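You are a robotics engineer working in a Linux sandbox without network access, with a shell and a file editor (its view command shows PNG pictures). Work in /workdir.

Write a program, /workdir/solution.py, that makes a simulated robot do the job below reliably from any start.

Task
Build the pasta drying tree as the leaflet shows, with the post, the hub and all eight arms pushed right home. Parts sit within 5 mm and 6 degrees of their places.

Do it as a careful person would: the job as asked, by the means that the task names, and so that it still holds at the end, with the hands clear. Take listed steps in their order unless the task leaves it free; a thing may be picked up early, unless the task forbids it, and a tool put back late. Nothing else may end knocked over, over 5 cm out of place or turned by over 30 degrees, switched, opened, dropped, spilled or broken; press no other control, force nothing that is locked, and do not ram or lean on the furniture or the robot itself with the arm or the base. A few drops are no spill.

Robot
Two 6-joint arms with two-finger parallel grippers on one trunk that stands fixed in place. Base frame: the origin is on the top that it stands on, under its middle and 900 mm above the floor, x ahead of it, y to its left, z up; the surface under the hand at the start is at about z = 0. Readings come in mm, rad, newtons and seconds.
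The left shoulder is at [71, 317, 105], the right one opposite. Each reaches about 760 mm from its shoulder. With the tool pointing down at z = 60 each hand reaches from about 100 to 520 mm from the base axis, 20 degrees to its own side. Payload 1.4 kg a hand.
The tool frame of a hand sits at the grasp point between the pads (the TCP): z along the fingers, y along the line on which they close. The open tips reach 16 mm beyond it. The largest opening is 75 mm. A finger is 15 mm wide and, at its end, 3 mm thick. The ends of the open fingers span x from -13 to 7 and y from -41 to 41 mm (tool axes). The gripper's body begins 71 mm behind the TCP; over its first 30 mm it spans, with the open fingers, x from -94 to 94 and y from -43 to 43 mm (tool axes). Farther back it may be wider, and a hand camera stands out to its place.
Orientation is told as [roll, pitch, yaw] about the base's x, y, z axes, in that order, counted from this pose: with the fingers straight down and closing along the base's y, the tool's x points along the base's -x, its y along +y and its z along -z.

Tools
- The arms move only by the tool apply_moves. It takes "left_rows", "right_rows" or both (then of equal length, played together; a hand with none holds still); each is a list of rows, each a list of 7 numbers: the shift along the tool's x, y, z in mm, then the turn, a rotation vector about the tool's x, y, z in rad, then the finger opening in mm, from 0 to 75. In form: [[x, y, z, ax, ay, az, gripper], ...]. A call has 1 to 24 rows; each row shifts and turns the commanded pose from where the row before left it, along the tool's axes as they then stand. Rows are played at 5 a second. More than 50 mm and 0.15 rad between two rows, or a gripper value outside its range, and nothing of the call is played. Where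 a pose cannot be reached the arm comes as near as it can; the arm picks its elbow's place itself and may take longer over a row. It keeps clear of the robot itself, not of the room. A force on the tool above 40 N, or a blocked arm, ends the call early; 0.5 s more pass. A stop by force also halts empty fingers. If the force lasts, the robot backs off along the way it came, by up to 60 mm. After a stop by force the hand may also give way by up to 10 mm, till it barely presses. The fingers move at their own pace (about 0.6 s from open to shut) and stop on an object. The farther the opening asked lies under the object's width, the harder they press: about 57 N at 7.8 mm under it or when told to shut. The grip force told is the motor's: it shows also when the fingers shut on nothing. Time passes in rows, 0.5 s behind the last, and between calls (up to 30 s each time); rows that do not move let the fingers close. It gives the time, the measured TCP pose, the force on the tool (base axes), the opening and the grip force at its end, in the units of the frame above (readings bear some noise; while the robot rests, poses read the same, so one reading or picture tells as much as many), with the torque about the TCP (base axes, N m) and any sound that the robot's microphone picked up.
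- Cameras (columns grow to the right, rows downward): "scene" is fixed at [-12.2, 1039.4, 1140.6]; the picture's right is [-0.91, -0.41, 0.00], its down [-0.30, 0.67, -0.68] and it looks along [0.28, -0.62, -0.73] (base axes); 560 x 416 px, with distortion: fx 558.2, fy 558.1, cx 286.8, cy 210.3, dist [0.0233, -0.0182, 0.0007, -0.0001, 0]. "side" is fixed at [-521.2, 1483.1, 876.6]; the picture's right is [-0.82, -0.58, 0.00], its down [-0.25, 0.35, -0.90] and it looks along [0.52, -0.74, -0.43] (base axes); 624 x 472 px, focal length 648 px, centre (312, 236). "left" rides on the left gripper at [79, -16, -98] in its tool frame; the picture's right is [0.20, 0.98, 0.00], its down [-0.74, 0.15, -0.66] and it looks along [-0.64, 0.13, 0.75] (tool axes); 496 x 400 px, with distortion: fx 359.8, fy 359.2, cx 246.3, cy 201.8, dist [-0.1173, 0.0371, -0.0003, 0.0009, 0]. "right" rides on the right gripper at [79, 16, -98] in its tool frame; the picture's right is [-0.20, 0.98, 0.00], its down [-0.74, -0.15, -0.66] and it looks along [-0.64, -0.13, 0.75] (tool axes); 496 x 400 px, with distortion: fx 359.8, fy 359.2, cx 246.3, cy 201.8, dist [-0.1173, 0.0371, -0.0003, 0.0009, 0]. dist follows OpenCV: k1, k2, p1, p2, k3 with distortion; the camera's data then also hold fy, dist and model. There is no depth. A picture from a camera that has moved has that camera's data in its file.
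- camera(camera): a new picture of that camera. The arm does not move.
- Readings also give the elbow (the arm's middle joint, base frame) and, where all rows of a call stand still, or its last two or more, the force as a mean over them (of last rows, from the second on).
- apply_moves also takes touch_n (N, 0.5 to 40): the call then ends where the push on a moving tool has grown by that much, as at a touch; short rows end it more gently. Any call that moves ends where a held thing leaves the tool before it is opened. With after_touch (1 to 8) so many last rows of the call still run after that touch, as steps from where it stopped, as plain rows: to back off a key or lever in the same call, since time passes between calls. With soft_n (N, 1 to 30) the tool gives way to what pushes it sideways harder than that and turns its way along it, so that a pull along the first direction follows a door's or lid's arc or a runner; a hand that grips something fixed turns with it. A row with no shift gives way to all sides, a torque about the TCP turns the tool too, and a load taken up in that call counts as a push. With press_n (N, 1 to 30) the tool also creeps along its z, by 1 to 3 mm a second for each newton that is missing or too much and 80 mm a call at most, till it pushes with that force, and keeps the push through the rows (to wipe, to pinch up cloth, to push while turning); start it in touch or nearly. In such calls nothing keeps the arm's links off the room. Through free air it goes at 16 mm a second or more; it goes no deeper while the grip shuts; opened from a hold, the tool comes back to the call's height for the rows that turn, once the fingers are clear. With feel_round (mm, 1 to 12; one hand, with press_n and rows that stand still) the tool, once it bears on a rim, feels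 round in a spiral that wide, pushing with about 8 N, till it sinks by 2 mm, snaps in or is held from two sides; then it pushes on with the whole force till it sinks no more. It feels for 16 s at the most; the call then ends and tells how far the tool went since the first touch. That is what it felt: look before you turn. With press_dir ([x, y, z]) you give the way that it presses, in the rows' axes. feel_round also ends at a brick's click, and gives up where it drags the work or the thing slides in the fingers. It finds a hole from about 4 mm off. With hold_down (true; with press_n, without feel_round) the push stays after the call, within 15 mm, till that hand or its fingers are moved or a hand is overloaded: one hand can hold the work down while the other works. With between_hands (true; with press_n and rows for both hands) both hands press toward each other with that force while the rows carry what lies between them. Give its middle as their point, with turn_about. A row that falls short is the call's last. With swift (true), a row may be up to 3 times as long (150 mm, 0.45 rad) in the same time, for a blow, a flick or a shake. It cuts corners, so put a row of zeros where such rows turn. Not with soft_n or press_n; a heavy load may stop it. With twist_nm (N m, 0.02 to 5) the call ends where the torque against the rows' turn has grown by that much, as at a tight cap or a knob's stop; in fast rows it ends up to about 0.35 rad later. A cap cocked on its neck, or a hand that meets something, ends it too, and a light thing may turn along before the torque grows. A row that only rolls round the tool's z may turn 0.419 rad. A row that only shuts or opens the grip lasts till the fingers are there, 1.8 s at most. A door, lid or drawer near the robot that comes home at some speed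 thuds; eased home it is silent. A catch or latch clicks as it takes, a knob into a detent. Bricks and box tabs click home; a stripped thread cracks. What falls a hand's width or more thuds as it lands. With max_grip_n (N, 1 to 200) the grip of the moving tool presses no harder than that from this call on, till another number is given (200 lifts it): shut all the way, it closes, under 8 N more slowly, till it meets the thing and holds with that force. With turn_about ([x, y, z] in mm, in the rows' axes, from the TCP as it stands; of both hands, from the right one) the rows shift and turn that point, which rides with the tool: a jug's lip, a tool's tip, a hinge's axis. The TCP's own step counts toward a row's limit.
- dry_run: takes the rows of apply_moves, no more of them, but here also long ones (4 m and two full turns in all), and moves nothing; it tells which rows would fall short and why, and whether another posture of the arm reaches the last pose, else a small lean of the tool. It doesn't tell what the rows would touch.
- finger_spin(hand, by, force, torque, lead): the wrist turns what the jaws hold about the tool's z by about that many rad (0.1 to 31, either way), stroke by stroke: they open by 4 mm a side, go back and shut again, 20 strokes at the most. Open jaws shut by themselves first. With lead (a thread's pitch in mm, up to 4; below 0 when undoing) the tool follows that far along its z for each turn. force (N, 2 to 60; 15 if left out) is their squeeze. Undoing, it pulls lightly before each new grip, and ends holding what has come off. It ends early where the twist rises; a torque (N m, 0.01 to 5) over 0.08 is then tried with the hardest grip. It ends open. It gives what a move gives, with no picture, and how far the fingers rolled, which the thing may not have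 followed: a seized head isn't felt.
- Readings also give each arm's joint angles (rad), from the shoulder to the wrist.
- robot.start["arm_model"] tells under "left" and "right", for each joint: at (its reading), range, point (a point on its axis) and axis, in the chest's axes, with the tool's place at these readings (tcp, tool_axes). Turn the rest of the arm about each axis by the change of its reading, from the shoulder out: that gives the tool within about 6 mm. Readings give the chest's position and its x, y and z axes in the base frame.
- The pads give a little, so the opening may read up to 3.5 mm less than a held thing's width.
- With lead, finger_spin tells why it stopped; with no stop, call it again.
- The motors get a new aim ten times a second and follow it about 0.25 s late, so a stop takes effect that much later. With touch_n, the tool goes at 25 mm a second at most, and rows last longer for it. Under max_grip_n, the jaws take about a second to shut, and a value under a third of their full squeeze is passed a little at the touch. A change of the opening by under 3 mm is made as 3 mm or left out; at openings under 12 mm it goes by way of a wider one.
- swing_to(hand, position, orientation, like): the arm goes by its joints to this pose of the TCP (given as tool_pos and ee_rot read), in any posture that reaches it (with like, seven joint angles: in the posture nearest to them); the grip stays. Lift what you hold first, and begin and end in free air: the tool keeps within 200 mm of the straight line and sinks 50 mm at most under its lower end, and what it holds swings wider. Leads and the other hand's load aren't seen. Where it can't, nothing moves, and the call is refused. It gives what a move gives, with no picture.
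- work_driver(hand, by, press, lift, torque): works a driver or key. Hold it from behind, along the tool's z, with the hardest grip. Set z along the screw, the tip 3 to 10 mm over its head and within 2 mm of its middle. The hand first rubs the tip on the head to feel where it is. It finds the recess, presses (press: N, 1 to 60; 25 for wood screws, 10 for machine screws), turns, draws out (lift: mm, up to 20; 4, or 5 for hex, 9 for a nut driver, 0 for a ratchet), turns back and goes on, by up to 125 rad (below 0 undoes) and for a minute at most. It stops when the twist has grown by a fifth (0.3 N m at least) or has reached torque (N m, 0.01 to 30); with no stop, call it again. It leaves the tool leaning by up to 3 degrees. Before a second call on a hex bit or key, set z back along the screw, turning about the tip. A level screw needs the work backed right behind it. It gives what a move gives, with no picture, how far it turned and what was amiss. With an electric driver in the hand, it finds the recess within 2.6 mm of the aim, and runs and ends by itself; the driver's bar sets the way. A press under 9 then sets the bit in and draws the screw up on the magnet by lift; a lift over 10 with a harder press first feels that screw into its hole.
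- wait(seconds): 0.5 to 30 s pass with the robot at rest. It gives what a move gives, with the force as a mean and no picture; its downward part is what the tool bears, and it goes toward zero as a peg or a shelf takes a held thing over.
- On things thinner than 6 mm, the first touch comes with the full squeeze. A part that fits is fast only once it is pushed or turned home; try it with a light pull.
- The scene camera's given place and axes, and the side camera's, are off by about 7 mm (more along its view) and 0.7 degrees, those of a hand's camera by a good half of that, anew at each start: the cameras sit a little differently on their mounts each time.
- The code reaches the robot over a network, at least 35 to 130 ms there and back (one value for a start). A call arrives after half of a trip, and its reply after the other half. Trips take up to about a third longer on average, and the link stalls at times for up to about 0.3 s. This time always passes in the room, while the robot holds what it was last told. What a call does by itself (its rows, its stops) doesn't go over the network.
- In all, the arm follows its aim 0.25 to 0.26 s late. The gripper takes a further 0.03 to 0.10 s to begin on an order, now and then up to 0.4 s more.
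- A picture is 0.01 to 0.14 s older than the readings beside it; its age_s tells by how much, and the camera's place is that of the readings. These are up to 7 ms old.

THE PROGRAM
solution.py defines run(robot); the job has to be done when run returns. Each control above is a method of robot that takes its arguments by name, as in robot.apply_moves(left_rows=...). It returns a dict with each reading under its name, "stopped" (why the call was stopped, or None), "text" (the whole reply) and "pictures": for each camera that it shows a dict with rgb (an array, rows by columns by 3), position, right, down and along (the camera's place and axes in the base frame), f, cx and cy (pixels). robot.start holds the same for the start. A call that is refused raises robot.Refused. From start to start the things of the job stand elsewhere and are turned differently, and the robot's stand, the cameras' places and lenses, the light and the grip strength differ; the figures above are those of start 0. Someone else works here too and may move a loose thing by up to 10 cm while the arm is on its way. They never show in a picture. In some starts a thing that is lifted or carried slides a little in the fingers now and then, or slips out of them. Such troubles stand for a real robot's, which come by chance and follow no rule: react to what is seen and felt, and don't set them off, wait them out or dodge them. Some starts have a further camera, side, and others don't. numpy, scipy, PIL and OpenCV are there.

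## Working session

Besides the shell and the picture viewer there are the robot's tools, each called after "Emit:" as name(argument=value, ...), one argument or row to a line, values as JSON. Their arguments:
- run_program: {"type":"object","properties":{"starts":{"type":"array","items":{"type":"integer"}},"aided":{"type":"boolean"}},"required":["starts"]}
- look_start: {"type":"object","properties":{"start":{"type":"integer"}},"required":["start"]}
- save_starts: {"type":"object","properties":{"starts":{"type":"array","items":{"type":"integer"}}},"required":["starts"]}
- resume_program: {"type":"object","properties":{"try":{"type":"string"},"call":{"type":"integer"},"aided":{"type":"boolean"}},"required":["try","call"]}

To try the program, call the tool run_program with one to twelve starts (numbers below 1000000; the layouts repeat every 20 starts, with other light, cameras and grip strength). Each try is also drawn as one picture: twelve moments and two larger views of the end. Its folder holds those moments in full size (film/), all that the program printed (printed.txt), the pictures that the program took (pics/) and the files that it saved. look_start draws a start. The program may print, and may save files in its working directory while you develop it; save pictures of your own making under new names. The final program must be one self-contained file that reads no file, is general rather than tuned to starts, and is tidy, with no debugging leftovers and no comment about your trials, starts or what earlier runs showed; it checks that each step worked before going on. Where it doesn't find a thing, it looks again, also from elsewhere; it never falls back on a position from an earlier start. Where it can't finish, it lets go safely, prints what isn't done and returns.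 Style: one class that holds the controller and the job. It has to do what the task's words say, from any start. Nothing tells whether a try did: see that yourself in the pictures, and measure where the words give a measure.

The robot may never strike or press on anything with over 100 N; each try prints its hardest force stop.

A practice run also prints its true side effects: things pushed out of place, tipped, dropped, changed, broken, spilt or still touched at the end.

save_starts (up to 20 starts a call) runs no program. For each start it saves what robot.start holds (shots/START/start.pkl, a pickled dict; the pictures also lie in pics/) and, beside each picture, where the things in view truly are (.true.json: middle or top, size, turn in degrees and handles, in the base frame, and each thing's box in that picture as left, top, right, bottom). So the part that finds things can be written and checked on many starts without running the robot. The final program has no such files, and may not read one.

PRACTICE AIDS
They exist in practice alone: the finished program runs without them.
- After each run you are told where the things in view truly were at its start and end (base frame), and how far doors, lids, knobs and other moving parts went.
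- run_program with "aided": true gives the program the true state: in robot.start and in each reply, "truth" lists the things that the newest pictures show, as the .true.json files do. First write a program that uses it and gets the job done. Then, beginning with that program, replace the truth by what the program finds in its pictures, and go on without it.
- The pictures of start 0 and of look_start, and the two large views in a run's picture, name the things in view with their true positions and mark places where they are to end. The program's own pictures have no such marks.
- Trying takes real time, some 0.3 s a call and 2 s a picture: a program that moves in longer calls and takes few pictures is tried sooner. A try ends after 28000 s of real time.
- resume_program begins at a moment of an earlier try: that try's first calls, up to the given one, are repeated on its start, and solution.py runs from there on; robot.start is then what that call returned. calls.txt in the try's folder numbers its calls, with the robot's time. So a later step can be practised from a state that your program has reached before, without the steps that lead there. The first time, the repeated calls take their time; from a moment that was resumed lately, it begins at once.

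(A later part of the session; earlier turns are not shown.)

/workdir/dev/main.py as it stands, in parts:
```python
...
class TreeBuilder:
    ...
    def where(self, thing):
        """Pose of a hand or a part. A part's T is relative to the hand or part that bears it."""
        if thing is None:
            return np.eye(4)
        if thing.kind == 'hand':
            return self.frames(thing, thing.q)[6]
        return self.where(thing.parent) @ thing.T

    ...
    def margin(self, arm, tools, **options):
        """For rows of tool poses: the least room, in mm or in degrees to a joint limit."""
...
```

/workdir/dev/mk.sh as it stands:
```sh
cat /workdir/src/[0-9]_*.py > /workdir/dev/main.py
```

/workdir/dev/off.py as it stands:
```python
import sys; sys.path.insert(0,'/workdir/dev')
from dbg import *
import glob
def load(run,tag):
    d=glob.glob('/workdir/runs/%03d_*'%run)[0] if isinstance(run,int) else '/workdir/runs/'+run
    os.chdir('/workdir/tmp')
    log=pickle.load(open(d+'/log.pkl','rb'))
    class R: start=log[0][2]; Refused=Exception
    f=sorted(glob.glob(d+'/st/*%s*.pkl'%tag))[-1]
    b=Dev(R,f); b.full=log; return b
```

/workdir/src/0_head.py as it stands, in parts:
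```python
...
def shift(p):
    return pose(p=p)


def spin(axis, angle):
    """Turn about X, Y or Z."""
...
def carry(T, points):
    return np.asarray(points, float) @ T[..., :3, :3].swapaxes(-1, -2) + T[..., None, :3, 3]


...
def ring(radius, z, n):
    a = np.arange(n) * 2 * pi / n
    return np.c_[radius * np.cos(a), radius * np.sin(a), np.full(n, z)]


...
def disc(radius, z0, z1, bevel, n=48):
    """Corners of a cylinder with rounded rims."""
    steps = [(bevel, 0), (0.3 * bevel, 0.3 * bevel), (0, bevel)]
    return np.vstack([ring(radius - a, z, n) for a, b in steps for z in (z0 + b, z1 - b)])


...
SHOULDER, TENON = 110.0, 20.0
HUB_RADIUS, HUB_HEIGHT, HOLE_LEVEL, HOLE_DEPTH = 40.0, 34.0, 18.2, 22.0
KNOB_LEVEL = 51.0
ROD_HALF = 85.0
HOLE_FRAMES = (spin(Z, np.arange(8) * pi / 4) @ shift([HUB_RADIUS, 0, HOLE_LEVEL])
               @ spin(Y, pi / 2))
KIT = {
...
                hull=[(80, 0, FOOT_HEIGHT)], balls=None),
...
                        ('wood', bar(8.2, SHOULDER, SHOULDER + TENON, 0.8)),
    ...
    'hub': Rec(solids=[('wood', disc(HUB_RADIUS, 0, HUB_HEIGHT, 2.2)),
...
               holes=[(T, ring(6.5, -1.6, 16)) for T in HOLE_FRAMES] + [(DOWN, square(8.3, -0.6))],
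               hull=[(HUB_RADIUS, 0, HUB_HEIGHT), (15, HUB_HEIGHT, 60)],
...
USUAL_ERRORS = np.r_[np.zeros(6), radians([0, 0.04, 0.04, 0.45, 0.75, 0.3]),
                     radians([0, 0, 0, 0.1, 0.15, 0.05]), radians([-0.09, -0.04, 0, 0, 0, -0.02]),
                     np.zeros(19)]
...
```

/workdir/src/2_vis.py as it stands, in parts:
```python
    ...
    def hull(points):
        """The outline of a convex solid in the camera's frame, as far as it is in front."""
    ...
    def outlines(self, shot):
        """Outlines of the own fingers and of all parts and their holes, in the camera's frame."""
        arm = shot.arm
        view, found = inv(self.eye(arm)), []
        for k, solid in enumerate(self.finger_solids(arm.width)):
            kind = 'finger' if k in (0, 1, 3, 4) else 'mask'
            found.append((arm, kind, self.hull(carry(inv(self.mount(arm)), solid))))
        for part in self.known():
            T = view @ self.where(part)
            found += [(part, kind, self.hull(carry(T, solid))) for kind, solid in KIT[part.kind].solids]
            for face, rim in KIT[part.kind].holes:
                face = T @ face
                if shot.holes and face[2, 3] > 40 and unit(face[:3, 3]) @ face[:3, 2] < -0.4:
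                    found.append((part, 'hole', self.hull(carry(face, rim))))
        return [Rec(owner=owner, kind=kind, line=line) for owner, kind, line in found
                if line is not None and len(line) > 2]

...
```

View /workdir/tmp/m.png

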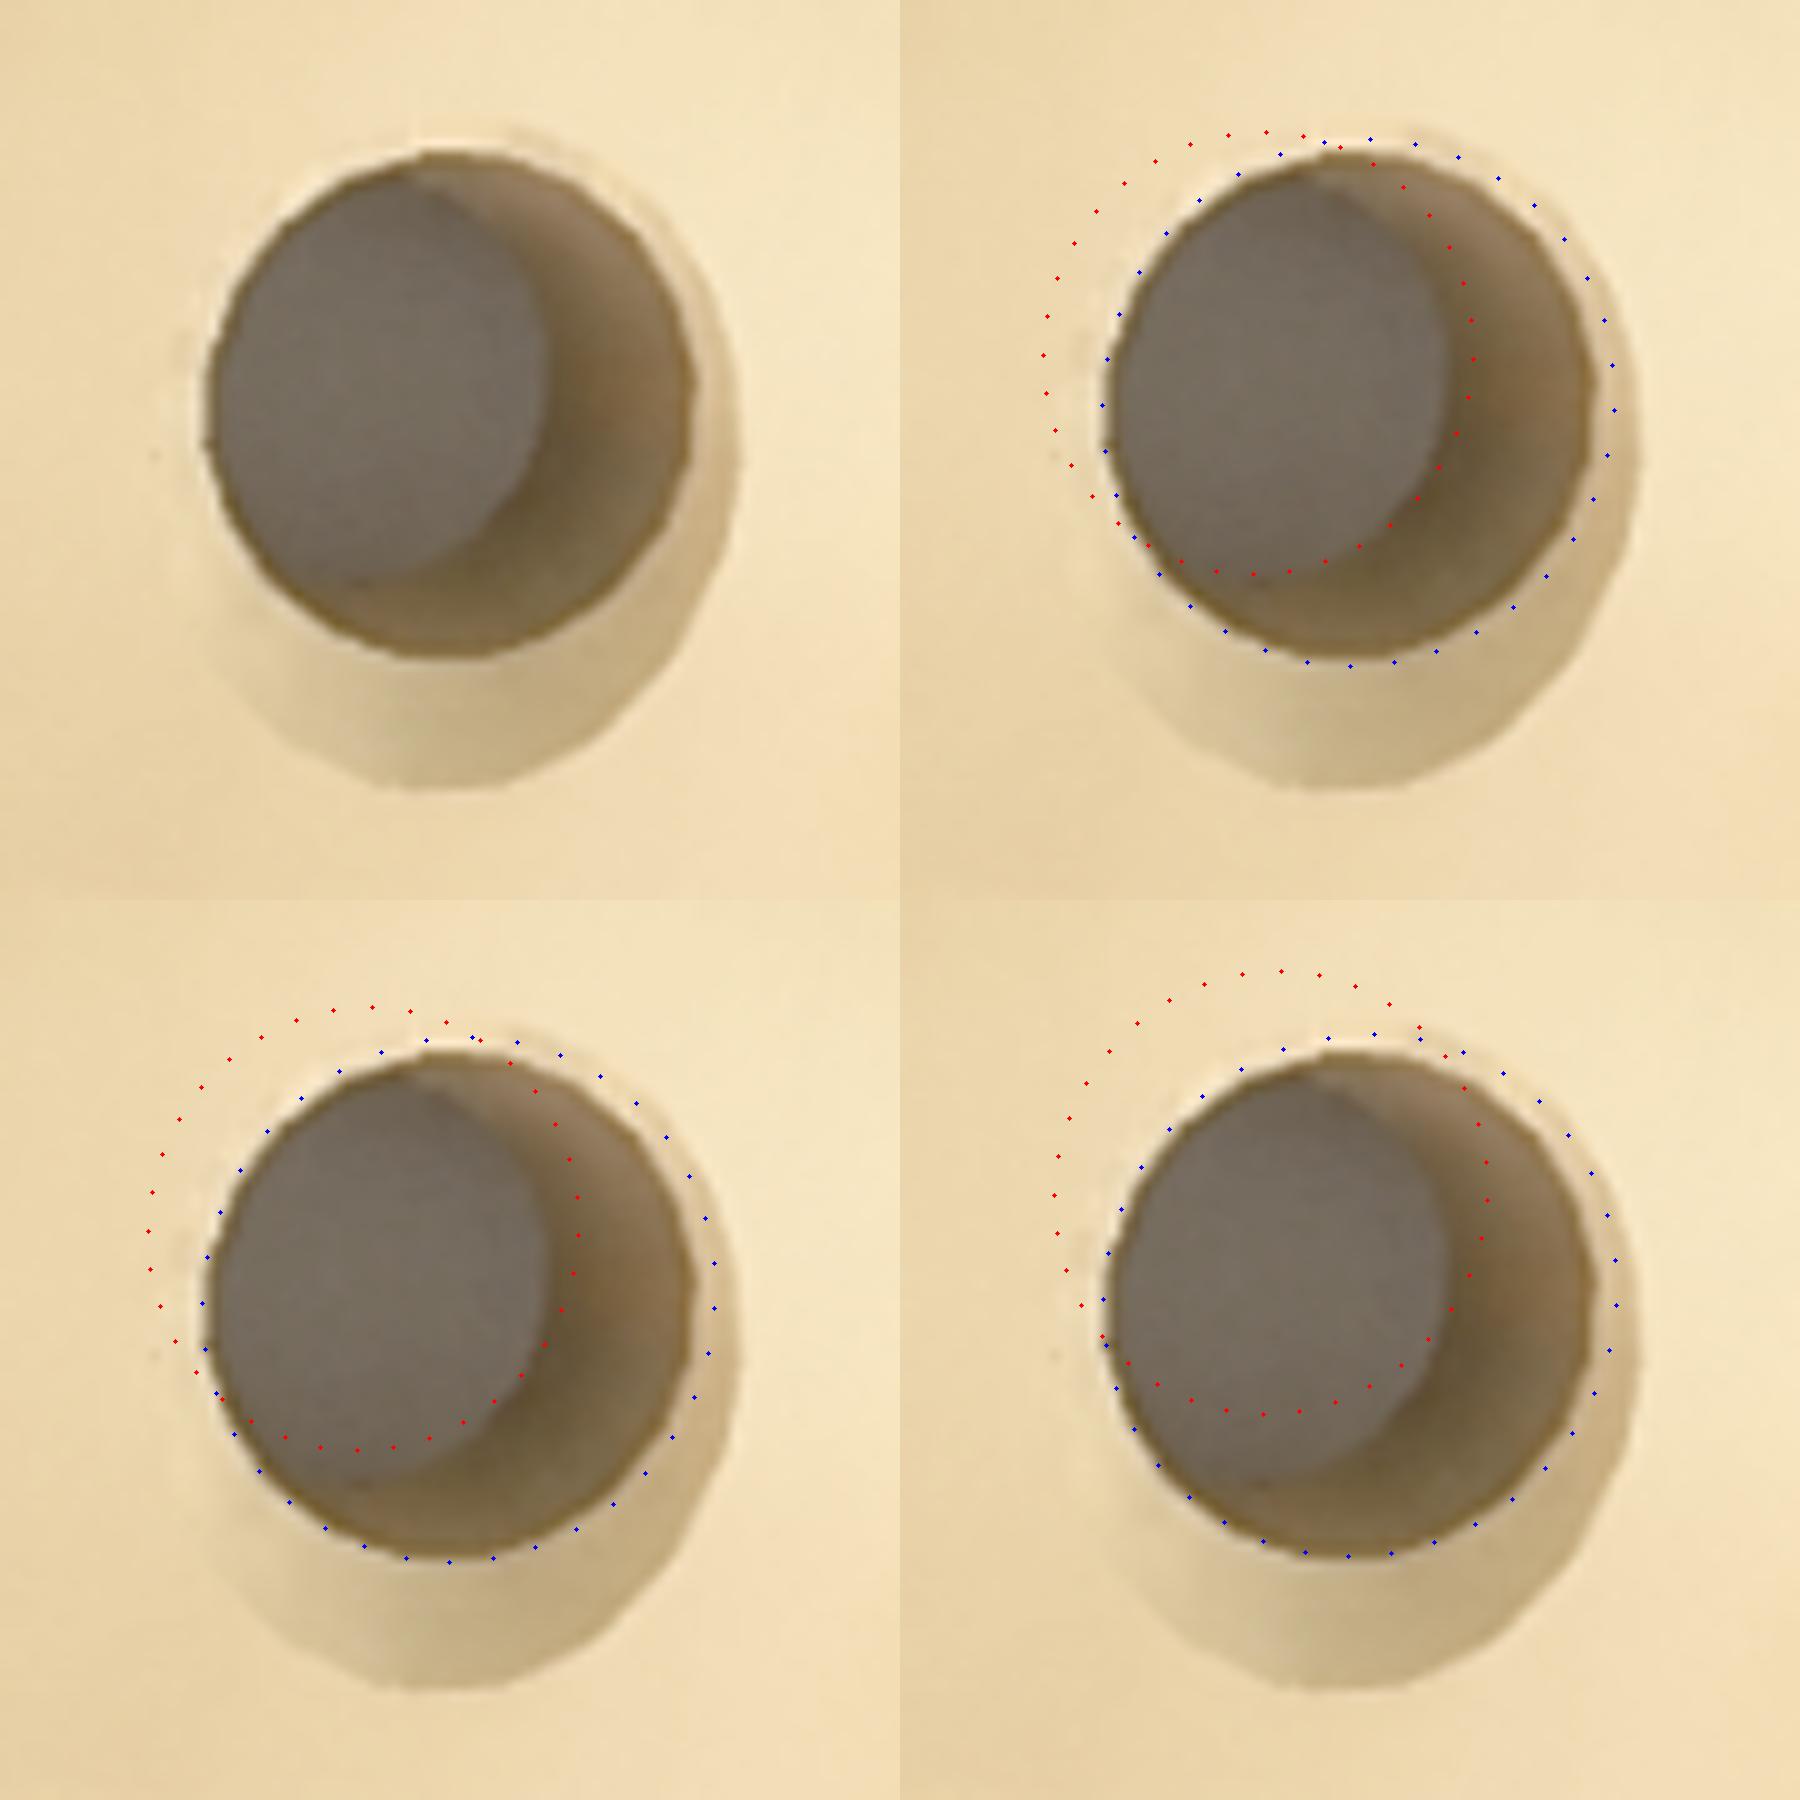

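```bash
cd /workdir && export OMP_NUM_THREADS=1 && python - <<'E'
s=open('src/0_head.py').read()
s=s.replace("""               @ spin(Y, pi / 2))""","""               @ spin(Y, radians(82)))""").replace("40.0, 34.0, 18.2, 22.0","40.0, 34.0, 18.4, 22.0")
s=s.replace("('red', disc(14.8, 42, 59.3, 2.8, 32)),","('red', np.vstack([ring(11, 42, 32), disc(15, 44, 60, 2.8, 32)])),").replace("ring(6.5, -1.6, 16)","ring(6.25, -1.8, 16)")
open('src/0_head.py','w').write(s)
s=open('src/2_vis.py').read()
s=s.replace("""            found += [(part, kind, self.hull(carry(T, solid))) for kind, solid in KIT[part.kind].solids]
""","""            for kind, solid in KIT[part.kind].solids:
                behind = kind == 'red' and inv(T)[2, 3] < HOLE_LEVEL
                found.append((part, 'mask' if behind else kind, self.hull(carry(T, solid))))
""")
open('src/2_vis.py','w').write(s)
E
sh dev/mk.sh; cat > dev/st6.py <<'E'
import sys; sys.path.insert(0,'/workdir/dev')
from off import *
b=load(16,'picked')
for a in b.arms: a.held=None; a.errors=USUAL_ERRORS.copy()
for p in b.parts: p.T=None; p.parent=None
b.bench=np.array([[0,-250],[535,650.]])
b.post.parent=b.foot; b.post.T=shift(136*Z); b.hub.parent=b.post; b.hub.T=shift(110*Z)
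seat=lambda k: HOLE_FRAMES[k]@shift((ROD_HALF-HOLE_DEPTH)*Z)
for r,k in zip(b.rods,(1,2,3,5,6,7)): r.parent=b.hub; r.T=seat(k)
P=[30,38,46]; A=[-30,-15,0,20,40]; rolls=np.arange(-90,91,15)
grips=b.grips([5],A,P)
for xy in ((325,170),(325,220),(325,270),(275,270),(300,250)):
    print(xy)
    for psi in range(90,171,10):
        b.foot.T=shift([*xy,8])@spin(Z,radians(psi)); t=''
        for arm,k in ((b.left,0),(b.right,4)):
            S=b.where(b.hub)@seat(k)@spin(Z,pi+radians(rolls))
            tools=((S[:,None]@shift(np.outer([-3,32],Z)))@grips[:,None,None]).reshape(-1,2,4,4)
            m=b.margin(arm,tools,width=30,alone=True).reshape(len(A),len(P),len(rolls))
            i=np.unravel_index(m.argmax(),m.shape); t+='  %s %5.1f along %3d pitch %d roll %3d |'%(arm.name[0],m.max(),A[i[0]],P[i[1]],rolls[i[2]])+str(m.max((1,2)).round().astype(int))
        print('  ',psi,t)
E
python dev/st6.py
```

```text
(325, 170)
   90   l   8.9 along   0 pitch 30 roll -45 |[ 6  6  9  4 -4]  r  33.2 along  40 pitch 46 roll  45 |[14 22 31 31 33]
   100   l  16.6 along  20 pitch 30 roll -45 |[ 9 11 12 17 10]  r  33.2 along  40 pitch 46 roll  45 |[14 22 28 27 33]
   110   l  17.0 along  20 pitch 30 roll -45 |[12 11 16 17 15]  r  33.2 along  40 pitch 46 roll  45 |[14 22 21 26 33]
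   120   l  18.6 along  20 pitch 38 roll -45 |[14 14 16 19 15]  r  27.9 along  40 pitch 38 roll  45 |[10 11 16 26 28]
   130   l  17.8 along  20 pitch 46 roll -45 |[14 16 16 18 16]  r  20.3 along  40 pitch 30 roll  45 |[ 4 11 16 19 20]
   140   l  13.6 along -30 pitch 46 roll -30 |[14 12  9  6  1]  r  10.6 along  20 pitch 30 roll  45 |[ 2  8  9 11  4]
   150   l   9.0 along -30 pitch 46 roll -15 |[ 9  7  4  0 -4]  r  -1.2 along -15 pitch 38 roll  60 |[-5 -1 -3 -1 -1]
   160   l   9.8 along -30 pitch 46 roll  15 |[10  7  5  2 -2]  r  -1.2 along -15 pitch 30 roll  75 |[-5 -1 -3 -5 -3]
   170   l  13.6 along -30 pitch 46 roll  30 |[14 14 11  8  5]  r -13.7 along -30 pitch 38 roll  90 |[-14 -16 -18 -21 -18]
(325, 220)
   90   l  -0.3 along -30 pitch 30 roll -60 |[  0  -2  -7  -4 -14]  r  33.2 along  40 pitch 46 roll  45 |[13 21 27 29 33]
   100   l   7.0 along   0 pitch 30 roll -45 |[ 4  5  7 -1 -2]  r  33.2 along  40 pitch 46 roll  45 |[10 17 23 26 33]
   110   l  12.3 along  20 pitch 30 roll -45 |[ 7  8 11 12  4]  r  33.2 along  40 pitch 46 roll  45 |[ 4 11 16 26 33]
   120   l  15.3 along  20 pitch 30 roll -45 |[10 11 12 15 10]  r  30.2 along  40 pitch 46 roll  45 |[ 4 11 16 26 30]
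   130   l  16.1 along   0 pitch 46 roll -45 |[14 11 16 15 11]  r  17.3 along  40 pitch 30 roll  45 |[ 4 11 15 17 17]
   140   l  14.9 along   0 pitch 46 roll -45 |[14 13 15 11 10]  r   5.3 along  40 pitch 38 roll  60 |[-8 -8 -3  2  5]
   150   l  10.7 along -30 pitch 46 roll -30 |[11  8  4  1 -5]  r  -0.2 along -15 pitch 46 roll  75 |[-8  0 -2 -5  0]
   160   l   6.2 along -30 pitch 46 roll   0 |[ 6  4  1 -2 -7]  r  -1.7 along -30 pitch 46 roll  90 |[-2 -4 -7 -8 -2]
   170   l   7.5 along -30 pitch 46 roll  15 |[ 8  5  2 -1 -6]  r  -1.4 along -30 pitch 38 roll  90 |[ -1  -4  -7 -11 -16]
(325, 270)
   90   l  -4.1 along -30 pitch 30 roll -90 |[ -4 -11 -15 -20 -24]  r  33.2 along  40 pitch 46 roll  45 |[ 4 11 16 26 33]
   100   l  -1.0 along -30 pitch 30 roll -45 |[ -1  -5  -1 -12 -16]  r  33.2 along  40 pitch 46 roll  45 |[ 4 11 16 26 33]
   110   l   4.9 along -15 pitch 30 roll -45 |[  2   5   3  -6 -12]  r  33.2 along  40 pitch 46 roll  45 |[ 4 11 16 26 33]
   120   l   9.0 along  20 pitch 30 roll -45 |[ 6  8  9  9 -2]  r  21.8 along  40 pitch 46 roll  45 |[ 4 11 16 20 22]
   130   l  13.0 along  20 pitch 30 roll -45 |[ 8 11 12 13  7]  r  10.3 along  40 pitch 46 roll  60 |[-8 -8 -3  2 10]
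   140   l  15.2 along   0 pitch 46 roll -45 |[12 11 15 13 10]  r   5.3 along  40 pitch 38 roll  60 |[-8 -8 -3 -3  5]
   150   l  13.6 along -30 pitch 46 roll -30 |[14 12 12  7 -1]  r  -2.4 along -15 pitch 30 roll  60 |[-8 -2 -8 -8 -6]
   160   l   8.7 along -30 pitch 46 roll -30 |[ 9  5  3 -1 -9]  r  -8.2 along  20 pitch 30 roll  30 |[-8 -8 -8 -8 -8]
   170   l   4.8 along -30 pitch 46 roll   0 |[  5   2   0  -4 -11]  r  -1.0 along  20 pitch 30 roll  90 |[-8 -8 -8 -1 -8]
(275, 270)
   90   l -17.1 along -30 pitch 30 roll -30 |[-17 -22 -26 -31 -34]  r  33.2 along  40 pitch 46 roll  45 |[ 4 11 16 26 33]
   100   l -11.9 along -30 pitch 30 roll -30 |[-12 -15 -18 -24 -29]  r  33.2 along  40 pitch 46 roll  45 |[ 4 11 16 26 33]
   110   l  -0.3 along -30 pitch 30 roll -45 |[  0 -11 -15 -19 -23]  r  33.2 along  40 pitch 46 roll  45 |[ 4 11 16 26 33]
   120   l   2.5 along -15 pitch 30 roll -45 |[ -1   2  -7 -18 -23]  r  33.2 along  40 pitch 46 roll  45 |[ 4 11 16 26 33]
   130   l   4.9 along -15 pitch 30 roll -45 |[  2   5   3 -15 -24]  r  18.2 along  20 pitch 46 roll  45 |[ 4 11 16 18 18]
   140   l   4.3 along -30 pitch 46 roll -45 |[  4   0  -4 -10 -25]  r  10.3 along  40 pitch 46 roll  60 |[-8 -8 -3  2 10]
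   150   l   4.9 along -30 pitch 46 roll -30 |[  5   3  -8 -18 -26]  r  -0.4 along  40 pitch 30 roll  60 |[-8 -4 -7 -3  0]
   160   l   0.1 along -30 pitch 46 roll -15 |[  0  -2  -6 -14 -23]  r  -1.5 along  40 pitch 38 roll  75 |[-2 -4 -8 -8 -1]
   170   l  -2.2 along -30 pitch 46 roll   0 |[ -2  -5 -10 -18 -26]  r  -0.7 along   0 pitch 30 roll  75 |[-7 -8 -1 -8 -8]
(300, 250)
   90   l  -8.9 along -30 pitch 30 roll -30 |[ -9 -12 -14 -20 -25]  r  33.2 along  40 pitch 46 roll  45 |[ 4 11 17 26 33]
   100   l  -1.0 along -30 pitch 30 roll -45 |[ -1  -5 -10 -14 -18]  r  33.2 along  40 pitch 46 roll  45 |[ 4 11 16 26 33]
   110   l   4.9 along -15 pitch 30 roll -45 |[  2   5   3  -9 -15]  r  33.2 along  40 pitch 46 roll  45 |[ 4 11 16 26 33]
   120   l   8.9 along   0 pitch 30 roll -45 |[  4   8   9   3 -10]  r  33.2 along  40 pitch 46 roll  45 |[ 4 11 16 26 33]
   130   l   9.8 along   0 pitch 38 roll -45 |[ 6  8 10  9 -3]  r  16.0 along  20 pitch 38 roll  45 |[ 4 11 16 16 16]
   140   l  14.0 along   0 pitch 46 roll -45 |[10 11 14  1 -6]  r   9.2 along  40 pitch 46 roll  60 |[-8 -8 -3  2  9]
   150   l   7.8 along -30 pitch 46 roll -30 |[  8   5   2  -1 -16]  r  -0.4 along  40 pitch 30 roll  60 |[-6 -8 -7 -5  0]
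   160   l   3.2 along -30 pitch 46 roll -15 |[  3   0  -2  -7 -18]  r  -1.0 along   0 pitch 38 roll  75 |[-8 -8 -1 -2 -6]
   170   l   2.1 along -30 pitch 46 roll   0 |[  2   0  -3  -8 -16]  r  -1.5 along -30 pitch 30 roll  75 |[-2 -3 -8 -8 -8]
```

```bash
cd /workdir; wc -l src/*.py dev/*.py; cat src/0_head.py
```

```text
   172 src/0_head.py
   176 src/1_kin.py
   391 src/2_vis.py
   212 src/3_move.py
    77 src/4_job.py
    26 dev/an1.py
    44 dev/an2.py
    57 dev/an3.py
    37 dev/an4.py
    48 dev/body.py
    25 dev/cal.py
    40 dev/cal2.py
    24 dev/cam.py
    83 dev/dbg.py
    75 dev/fing.py
   141 dev/fit.py
    48 dev/k2.py
    90 dev/kin.py
  1028 dev/main.py
    22 dev/mont.py
    10 dev/off.py
    33 dev/st1.py
    31 dev/st2.py
    34 dev/st3.py
    22 dev/st4.py
    30 dev/st5.py
    21 dev/st6.py
    14 dev/truth.py
    72 dev/xp.py
  3083 total
"""Builds the pasta drying tree: post into foot, hub onto post, eight arms into the hub.

The arms' readings are some degrees off, so one Kalman filter holds the errors of both arms and
the poses of all parts, and fits the parts' outlines to every hand-camera picture. The tree is
too light to push against, so its arms (called rods here) go in as opposite pairs, one from each
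hand, and the tree is turned by its knob between pairs. Lengths are in mm, angles in rad.
"""
from types import SimpleNamespace

import cv2
import numpy as np
from numpy import pi, radians
from numpy.linalg import inv, norm
from scipy.spatial.transform import Rotation

X, Y, Z = np.eye(3)
Rec = type('Rec', (SimpleNamespace,), {'__eq__': object.__eq__})  # a record, equal to itself alone


def pose(R=np.eye(3), p=(0, 0, 0)):
    """4 x 4 transform; like the helpers below it also takes stacks."""
    R, p = np.asarray(R, float), np.asarray(p, float)
    T = np.zeros(np.broadcast_shapes(R.shape[:-2], p.shape[:-1]) + (4, 4))
    T[..., :3, :3], T[..., :3, 3], T[..., 3, 3] = R, p, 1
    return T


def shift(p):
    return pose(p=p)


def spin(axis, angle):
    """Turn about X, Y or Z."""
    k = int(np.argmax(axis))
    i, j = (k + 1) % 3, (k + 2) % 3
    T = np.zeros(np.shape(angle) + (4, 4))
    T[..., k, k] = T[..., 3, 3] = 1
    T[..., i, i] = T[..., j, j] = np.cos(angle)
    T[..., j, i], T[..., i, j] = np.sin(angle), -np.sin(angle)
    return T


def twist(v):
    """Transform from a shift and a rotation vector."""
    v = np.array(v, float)
    return pose(Rotation.from_rotvec(v[..., 3:]).as_matrix(), v[..., :3])


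def untwist(T):
    return np.concatenate([T[..., :3, 3], Rotation.from_matrix(T[..., :3, :3]).as_rotvec()], -1)


def screw(T):
    """Maps a small twist in frame T to the same motion in the base frame."""
    R = T[:3, :3]
    return np.block([[R, np.cross(np.eye(3), T[:3, 3]) @ R], [np.zeros((3, 3)), R]])


def carry(T, points):
    return np.asarray(points, float) @ T[..., :3, :3].swapaxes(-1, -2) + T[..., None, :3, 3]


def unit(v):
    return v / (norm(v, axis=-1, keepdims=True) + 1e-12)


def wrap(angle, period=2 * pi):
    return (angle + period / 2) % period - period / 2


def beads(a, b, radius):
    """Spheres (x, y, z, radius) strung from a to b."""
    n = int(np.ceil(norm(np.subtract(b, a)) / max(1.1 * radius, 10))) + 1
    return np.c_[np.linspace(a, b, n), np.full(n, radius)]


def ring(radius, z, n):
    a = np.arange(n) * 2 * pi / n
    return np.c_[radius * np.cos(a), radius * np.sin(a), np.full(n, z)]


def square(half, z):
    return np.array([[half, half, z], [-half, half, z], [-half, -half, z], [half, -half, z]])


def disc(radius, z0, z1, bevel, n=48):
    """Corners of a cylinder with rounded rims."""
    steps = [(bevel, 0), (0.3 * bevel, 0.3 * bevel), (0, bevel)]
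    return np.vstack([ring(radius - a, z, n) for a, b in steps for z in (z0 + b, z1 - b)])


def bar(half, z0, z1, bevel):
    """Corners of a square bar with bevelled edges."""
    low = half - bevel
    return np.vstack([square(1, z + s * dz) * [a, b, 1] for z, s in ((z0, 1), (z1, -1))
                      for a, b, dz in ((low, low, 0), (half, low, bevel), (low, half, bevel))])


DOWN = spin(Y, pi)

# The kit. Each part goes into its seat along its own -z.
BOARD = 8.0
FOOT_HEIGHT = 26.0
SHOULDER, TENON = 110.0, 20.0
HUB_RADIUS, HUB_HEIGHT, HOLE_LEVEL, HOLE_DEPTH = 40.0, 34.0, 18.4, 22.0
KNOB_LEVEL = 51.0
ROD_HALF = 85.0
HOLE_FRAMES = (spin(Z, np.arange(8) * pi / 4) @ shift([HUB_RADIUS, 0, HOLE_LEVEL])
               @ spin(Y, radians(82)))
KIT = {
    'foot': Rec(solids=[('wood', disc(80, 0, FOOT_HEIGHT, 2, 96))],
                holes=[(shift(FOOT_HEIGHT * Z), square(8.3, -0.6))],
                hull=[(80, 0, FOOT_HEIGHT)], balls=None),
    'post': Rec(solids=[('wood', bar(12, -SHOULDER, SHOULDER, 1.1)),
                        ('wood', bar(8.2, SHOULDER, SHOULDER + TENON, 0.8)),
                        ('wood', bar(8.2, -SHOULDER - TENON, -SHOULDER, 0.8))],
                holes=[], hull=[(15, -130, 130)], balls=beads(-117 * Z, 117 * Z, 15)),
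    'hub': Rec(solids=[('wood', disc(HUB_RADIUS, 0, HUB_HEIGHT, 2.2)),
                       ('red', np.vstack([ring(11, 42, 32), disc(15, 44, 60, 2.8, 32)])),
                       ('mask', disc(11, HUB_HEIGHT, 43, 0, 12))],
               holes=[(T, ring(6.25, -1.8, 16)) for T in HOLE_FRAMES] + [(DOWN, square(8.3, -0.6))],
               hull=[(HUB_RADIUS, 0, HUB_HEIGHT), (15, HUB_HEIGHT, 60)],
               balls=np.c_[ring(24, 17, 8), np.full(8, 19)]),
    'rod': Rec(solids=[('wood', disc(6, -ROD_HALF, ROD_HALF, 1.5, 24))],
               holes=[], hull=[(6, -ROD_HALF, ROD_HALF)], balls=beads(-80 * Z, 80 * Z, 7)),
}

# The robot.
JOINTS = [0, 1, 3, 4, 5, 6]
AXES = [Z, Y, Y, Y, Z, X]
STIFFNESS = np.array([320, 320, 320, 20, 14, 10.0])  # N m / rad
LEVERS = np.array([400, 450, 350, 240, 170, 110.0])  # mm of hand travel per rad
MASSES = [(1, 1.24, [132, 0, 0]), (2, 0.85, [126, 0, 0]), (3, 0.46, [52, 0, 30]),
          (4, 0.35, [25, 0, 0]), (6, 0.65, [-38, 0, -85])]  # frame, kg, centre
# Sections of a finger: x from, x to, inner and outer face (from the opening), z.
FINGER = [(-5.6, 6.5, 0.2, 3.0, 16), (-28.8, 6.8, 0.8, 7.6, -11.2), (-62, 7, 3.3, 23.5, -50),
          (-80, 8, 3.3, 26, -71)]
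# Spread of an arm's errors. Per joint: offset, give per N m, play under gravity, play by the
# way it last moved, and a rest that changes with posture. Then base, camera mount, edge bias.
ARM_ERRORS = np.r_[radians([1.2, 1.2, 1.2, 2.2, 2.2, 2.2]),
                   radians([0.05, 0.08, 0.08, 0.2, 0.35, 0.6]), radians([0.15] * 6),
                   radians([0.05] * 6), radians([0.05, 0.05, 0.05, 0.12, 0.12, 0.12]),
                   [8] * 3, radians([0.6] * 3), 2.6, 2.6, 4.2, radians([0.25] * 3), 0.2]
USUAL_ERRORS = np.r_[np.zeros(6), radians([0, 0.04, 0.04, 0.45, 0.75, 0.3]),
                     radians([0, 0, 0, 0.1, 0.15, 0.05]), radians([-0.09, -0.04, 0, 0, 0, -0.02]),
                     np.zeros(19)]
DRIFT, BASE, MOUNT, BIAS = np.arange(24, 30), np.arange(30, 36), np.arange(36, 42), 42


class TreeBuilder:
    """The controller and the job."""

    def __init__(self, robot):
        self.robot = robot
        self.rng = np.random.default_rng(0)
        self.size = 0
        self.left, self.right = self.arms = [self.make_arm(name) for name in ('left', 'right')]
        kinds = ['foot', 'post', 'hub'] + ['rod'] * 8
        self.parts = [Rec(name=f'{kind} {k}', kind=kind, slots=self.reserve(6), T=None, parent=None)
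                      for k, kind in enumerate(kinds)]
        self.foot, self.post, self.hub, *self.rods = self.parts
        self.cov = np.zeros((self.size, self.size))
        for arm in self.arms:
            self.cov[arm.slots, arm.slots] = ARM_ERRORS ** 2
        self.bench = np.array([[0, -250], [470, 620.0]])  # corners of the area free of clutter
        self.note(robot.start)

    def reserve(self, n):
        """Indices of n new entries in the filter's state."""
        self.size += n
        return np.arange(self.size - n, self.size)
```

```bash
cd /workdir; cat src/1_kin.py
```

```text
    # ---------------------------------------------------------------- kinematics

    def make_arm(self, name):
        """Link lengths, joint limits and collision spheres from the robot's own arm model."""
        start = self.robot.start
        model = {key: np.array(value) for key, value in start['arm_model'][name].items()}
        chest = pose(np.array(start['chest axes']).T, start['chest position'])
        point = carry(chest, model['point'][JOINTS])
        axis = unit(model['axis'][JOINTS] @ chest[:3, :3].T)
        tool = chest @ twist(untwist(pose(model['tool_axes'].T, model['tcp'])))
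        wrist = point[5] + axis[5] * ((point[4] - point[5]) @ axis[5])
        lengths = [norm((point[1] - point[0])[:2]), norm(point[2] - point[1]),
                   norm(point[3] - point[2]), norm(wrist - point[3]), 0]
        flange = spin(Y, pi / 2) @ shift((tool[:3, 3] - wrist) @ tool[:3, :3])
        links = [shift([*point[0][:2], point[1][2]])] + [shift(d * X) for d in lengths] + [flange]
        arm = Rec(name=name, kind='hand', links=links, slots=self.reserve(len(ARM_ERRORS)),
                  errors=USUAL_ERRORS.copy(), way=np.zeros(6), load=np.zeros(6),
                  trim=np.zeros(6), grip=75.0, held=None)
        q = self.solve(arm, tool)
        frames = self.chain(arm, q)
        sign = np.sign([frames[k][:3, :3] @ AXES[k] @ axis[k] for k in range(6)])
        arm.limits = np.sort(q + sign * (model['range'][JOINTS].T - model['at'][JOINTS]), 0)
        arm.limits[0, 2] = radians(8)  # the elbow stays bent one way
        upper, fore, hand = lengths[1:4]
        knee = [14, 0, 58]
        arm.balls = [beads([0, 0, -85], [15, 0, 0], 45), beads(40 * X, upper * X, 38),
                     np.vstack([beads(0 * X, knee, 42), beads(knee, fore * X, 34)]),
                     np.vstack([beads(-12 * Y, 12 * Y, 36), beads(35 * X, hand * X, 36),
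                                beads([hand, 0, 45], [hand, 0, 62], 37)])]
        reading = self.reading(start, name)
        arm.lens = inv(reading) @ self.camera_pose(start['pictures'][name])
        arm.q = arm.goal = arm.sent = self.solve(arm, reading)
        return arm

    @staticmethod
    def reading(reply, name):
        turn = Rotation.from_euler('xyz', reply[name + '_ee_rot']).as_matrix()
        return pose(turn, reply[name + '_tool_pos']) @ DOWN

    @staticmethod
    def camera_pose(picture):
        axes = np.array([picture['right'], picture['down'], picture['along']]).T
        return twist(untwist(pose(axes, picture['position'])))

    @staticmethod
    def chain(arm, q, T=np.eye(4)):
        """Frames of the six links and the tool of a flawless arm."""
        frames = []
        for k in range(6):
            T = T @ arm.links[k] @ spin(AXES[k], q[..., k])
            frames.append(T)
        return frames + [T @ arm.links[6]]

    @staticmethod
    def solve(arm, T):
        """Joint angles of a flawless arm; out of reach, the elbow comes out straight."""
        wrist = T @ inv(arm.links[6])
        x, y, z = np.moveaxis(wrist[..., :3, 3] - arm.links[0][:3, 3], -1, 0)
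        azimuth = np.arctan2(y, x)
        R = spin(Z, -azimuth) @ wrist
        yaw, pitch = np.arcsin(R[..., 1, 0].clip(-1, 1)), np.arctan2(-R[..., 2, 0], R[..., 0, 0])
        offset, upper, fore, hand = (link[0, 3] for link in arm.links[1:5])
        r, z = np.hypot(x, y) - offset - hand * np.cos(pitch), z + hand * np.sin(pitch)
        bend = np.arccos(np.clip((r * r + z * z - upper ** 2 - fore ** 2) / (2 * upper * fore), -1, 1))
        lift = -np.arctan2(z, r) - np.arctan2(fore * np.sin(bend), upper + fore * np.cos(bend))
        R = spin(Z, -yaw) @ spin(Y, -pitch) @ R
        roll = np.arctan2(R[..., 2, 1], R[..., 1, 1])
        return np.stack([azimuth, lift, bend, pitch - lift - bend, yaw, roll], -1)

    @staticmethod
    def torques(frames, point, force):
        """Joint torques (N m) from a force at a point."""
        return np.stack([(np.cross(point - F[..., :3, 3], force) * (F[..., :3, :3] @ a)).sum(-1)
                         for F, a in zip(frames, AXES)], -1) / 1000

    def error_terms(self, arm, q):
        """What the five kinds of joint error are multiplied by."""
        frames = self.chain(arm, q)
        torque = arm.load + sum(
            self.torques(frames, carry(frames[k], [centre])[..., 0, :], -9.81 * mass * Z)
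            * (np.arange(6) <= k) for k, mass, centre in MASSES)
        return np.stack(np.broadcast_arrays(1.0, torque, np.tanh(torque / 0.05), arm.way, 1.0), -2)

    def joint_errors(self, arm, q):
        return (self.error_terms(arm, q) * arm.errors[:30].reshape(5, 6)).sum(-2)

    @staticmethod
    def base(arm):
        return arm.links[0] @ twist(arm.errors[BASE]) @ inv(arm.links[0])

    def frames(self, arm, q):
        """Where the links and the tool truly are at the reading q."""
        return self.chain(arm, q + self.joint_errors(arm, q), self.base(arm))

    def aim(self, arm, T):
        """The reading at which the tool truly is at T."""
        q = self.solve(arm, inv(self.base(arm)) @ T)
        return q - self.joint_errors(arm, q - self.joint_errors(arm, q))

    @staticmethod
    def slack(arm, q):
        """Angle left to the nearest joint limit."""
        return np.minimum(q - arm.limits[0], arm.limits[1] - q).min(-1)

    # ---------------------------------------------------------------- the filter

    def where(self, thing):
        """Pose of a hand or a part. A part's T is relative to the hand or part that bears it."""
        if thing is None:
            return np.eye(4)
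        if thing.kind == 'hand':
            return self.frames(thing, thing.q)[6]
        return self.where(thing.parent) @ thing.T

    def eye(self, arm):
        return self.where(arm) @ self.mount(arm)

    @staticmethod
    def mount(arm):
        return arm.lens @ twist(arm.errors[MOUNT])

    def motion(self, thing):
        """How a hand or part moves with each entry of the state (6 x size)."""
        if thing is not None and thing.kind != 'hand':
            G = self.motion(thing.parent)
            G[:, thing.slots] += screw(self.where(thing))
            return G
        G = np.zeros((6, self.size))
        if thing is not None:
            joints = np.array([screw(F)[:, 3:] @ a for F, a in zip(self.frames(thing, thing.q), AXES)])
            G[:, thing.slots[:30]] = np.tile(joints.T, 5) * self.error_terms(thing, thing.q).ravel()
            G[:, thing.slots[BASE]] = screw(thing.links[0])
        return G

    def nudge(self, step):
        for arm in self.arms:
            arm.errors = arm.errors + step[arm.slots]
        for part in self.known():
            part.T = part.T @ twist(step[part.slots])

    def known(self):
        return [part for part in self.parts if part.T is not None]

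    def put(self, part, parent, T, mm, degrees):
        """Starts a part afresh at T on its parent, with this spread along and about its axes."""
        part.parent, part.T = parent, T
        self.cov[part.slots] = self.cov[:, part.slots] = 0
        self.loosen(part, mm, degrees)

    def attach(self, part, parent, turn=np.eye(4)):
        """Lets another hand or part bear a part. A turn renames the axes of a symmetric part."""
        T = self.where(part) @ turn
        A = np.eye(self.size)
        A[part.slots] = inv(screw(T)) @ (self.motion(part) - self.motion(parent))
        self.cov = A @ self.cov @ A.T
        part.parent, part.T = parent, inv(self.where(parent)) @ T

    def loosen(self, part, mm, degrees, about=np.eye(4)):
        """Allows for the part having moved, along and about the axes of a frame on it."""
        spread = screw(about) * np.r_[np.ones(3) * mm, np.ones(3) * radians(degrees)]
        self.cov[np.ix_(part.slots, part.slots)] += spread @ spread.T

    def note(self, reply):
        """Takes in new readings. An arm that has moved forgets its posture-bound error."""
        self.reply = reply
        for arm in self.arms:
            q = self.solve(arm, self.reading(reply, arm.name))
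            keep = np.exp(-norm(q - arm.q) / 0.8)
            slots = arm.slots[DRIFT]
            self.cov[slots] *= keep
            self.cov[:, slots] *= keep
            self.cov[slots, slots] += (1 - keep ** 2) * ARM_ERRORS[DRIFT] ** 2
            arm.errors[DRIFT] *= keep
            arm.way = np.clip(arm.way + (q - arm.q) / radians(0.15), -1, 1)
            arm.q, arm.width = q, reply[arm.name + '_gripper_width']
```

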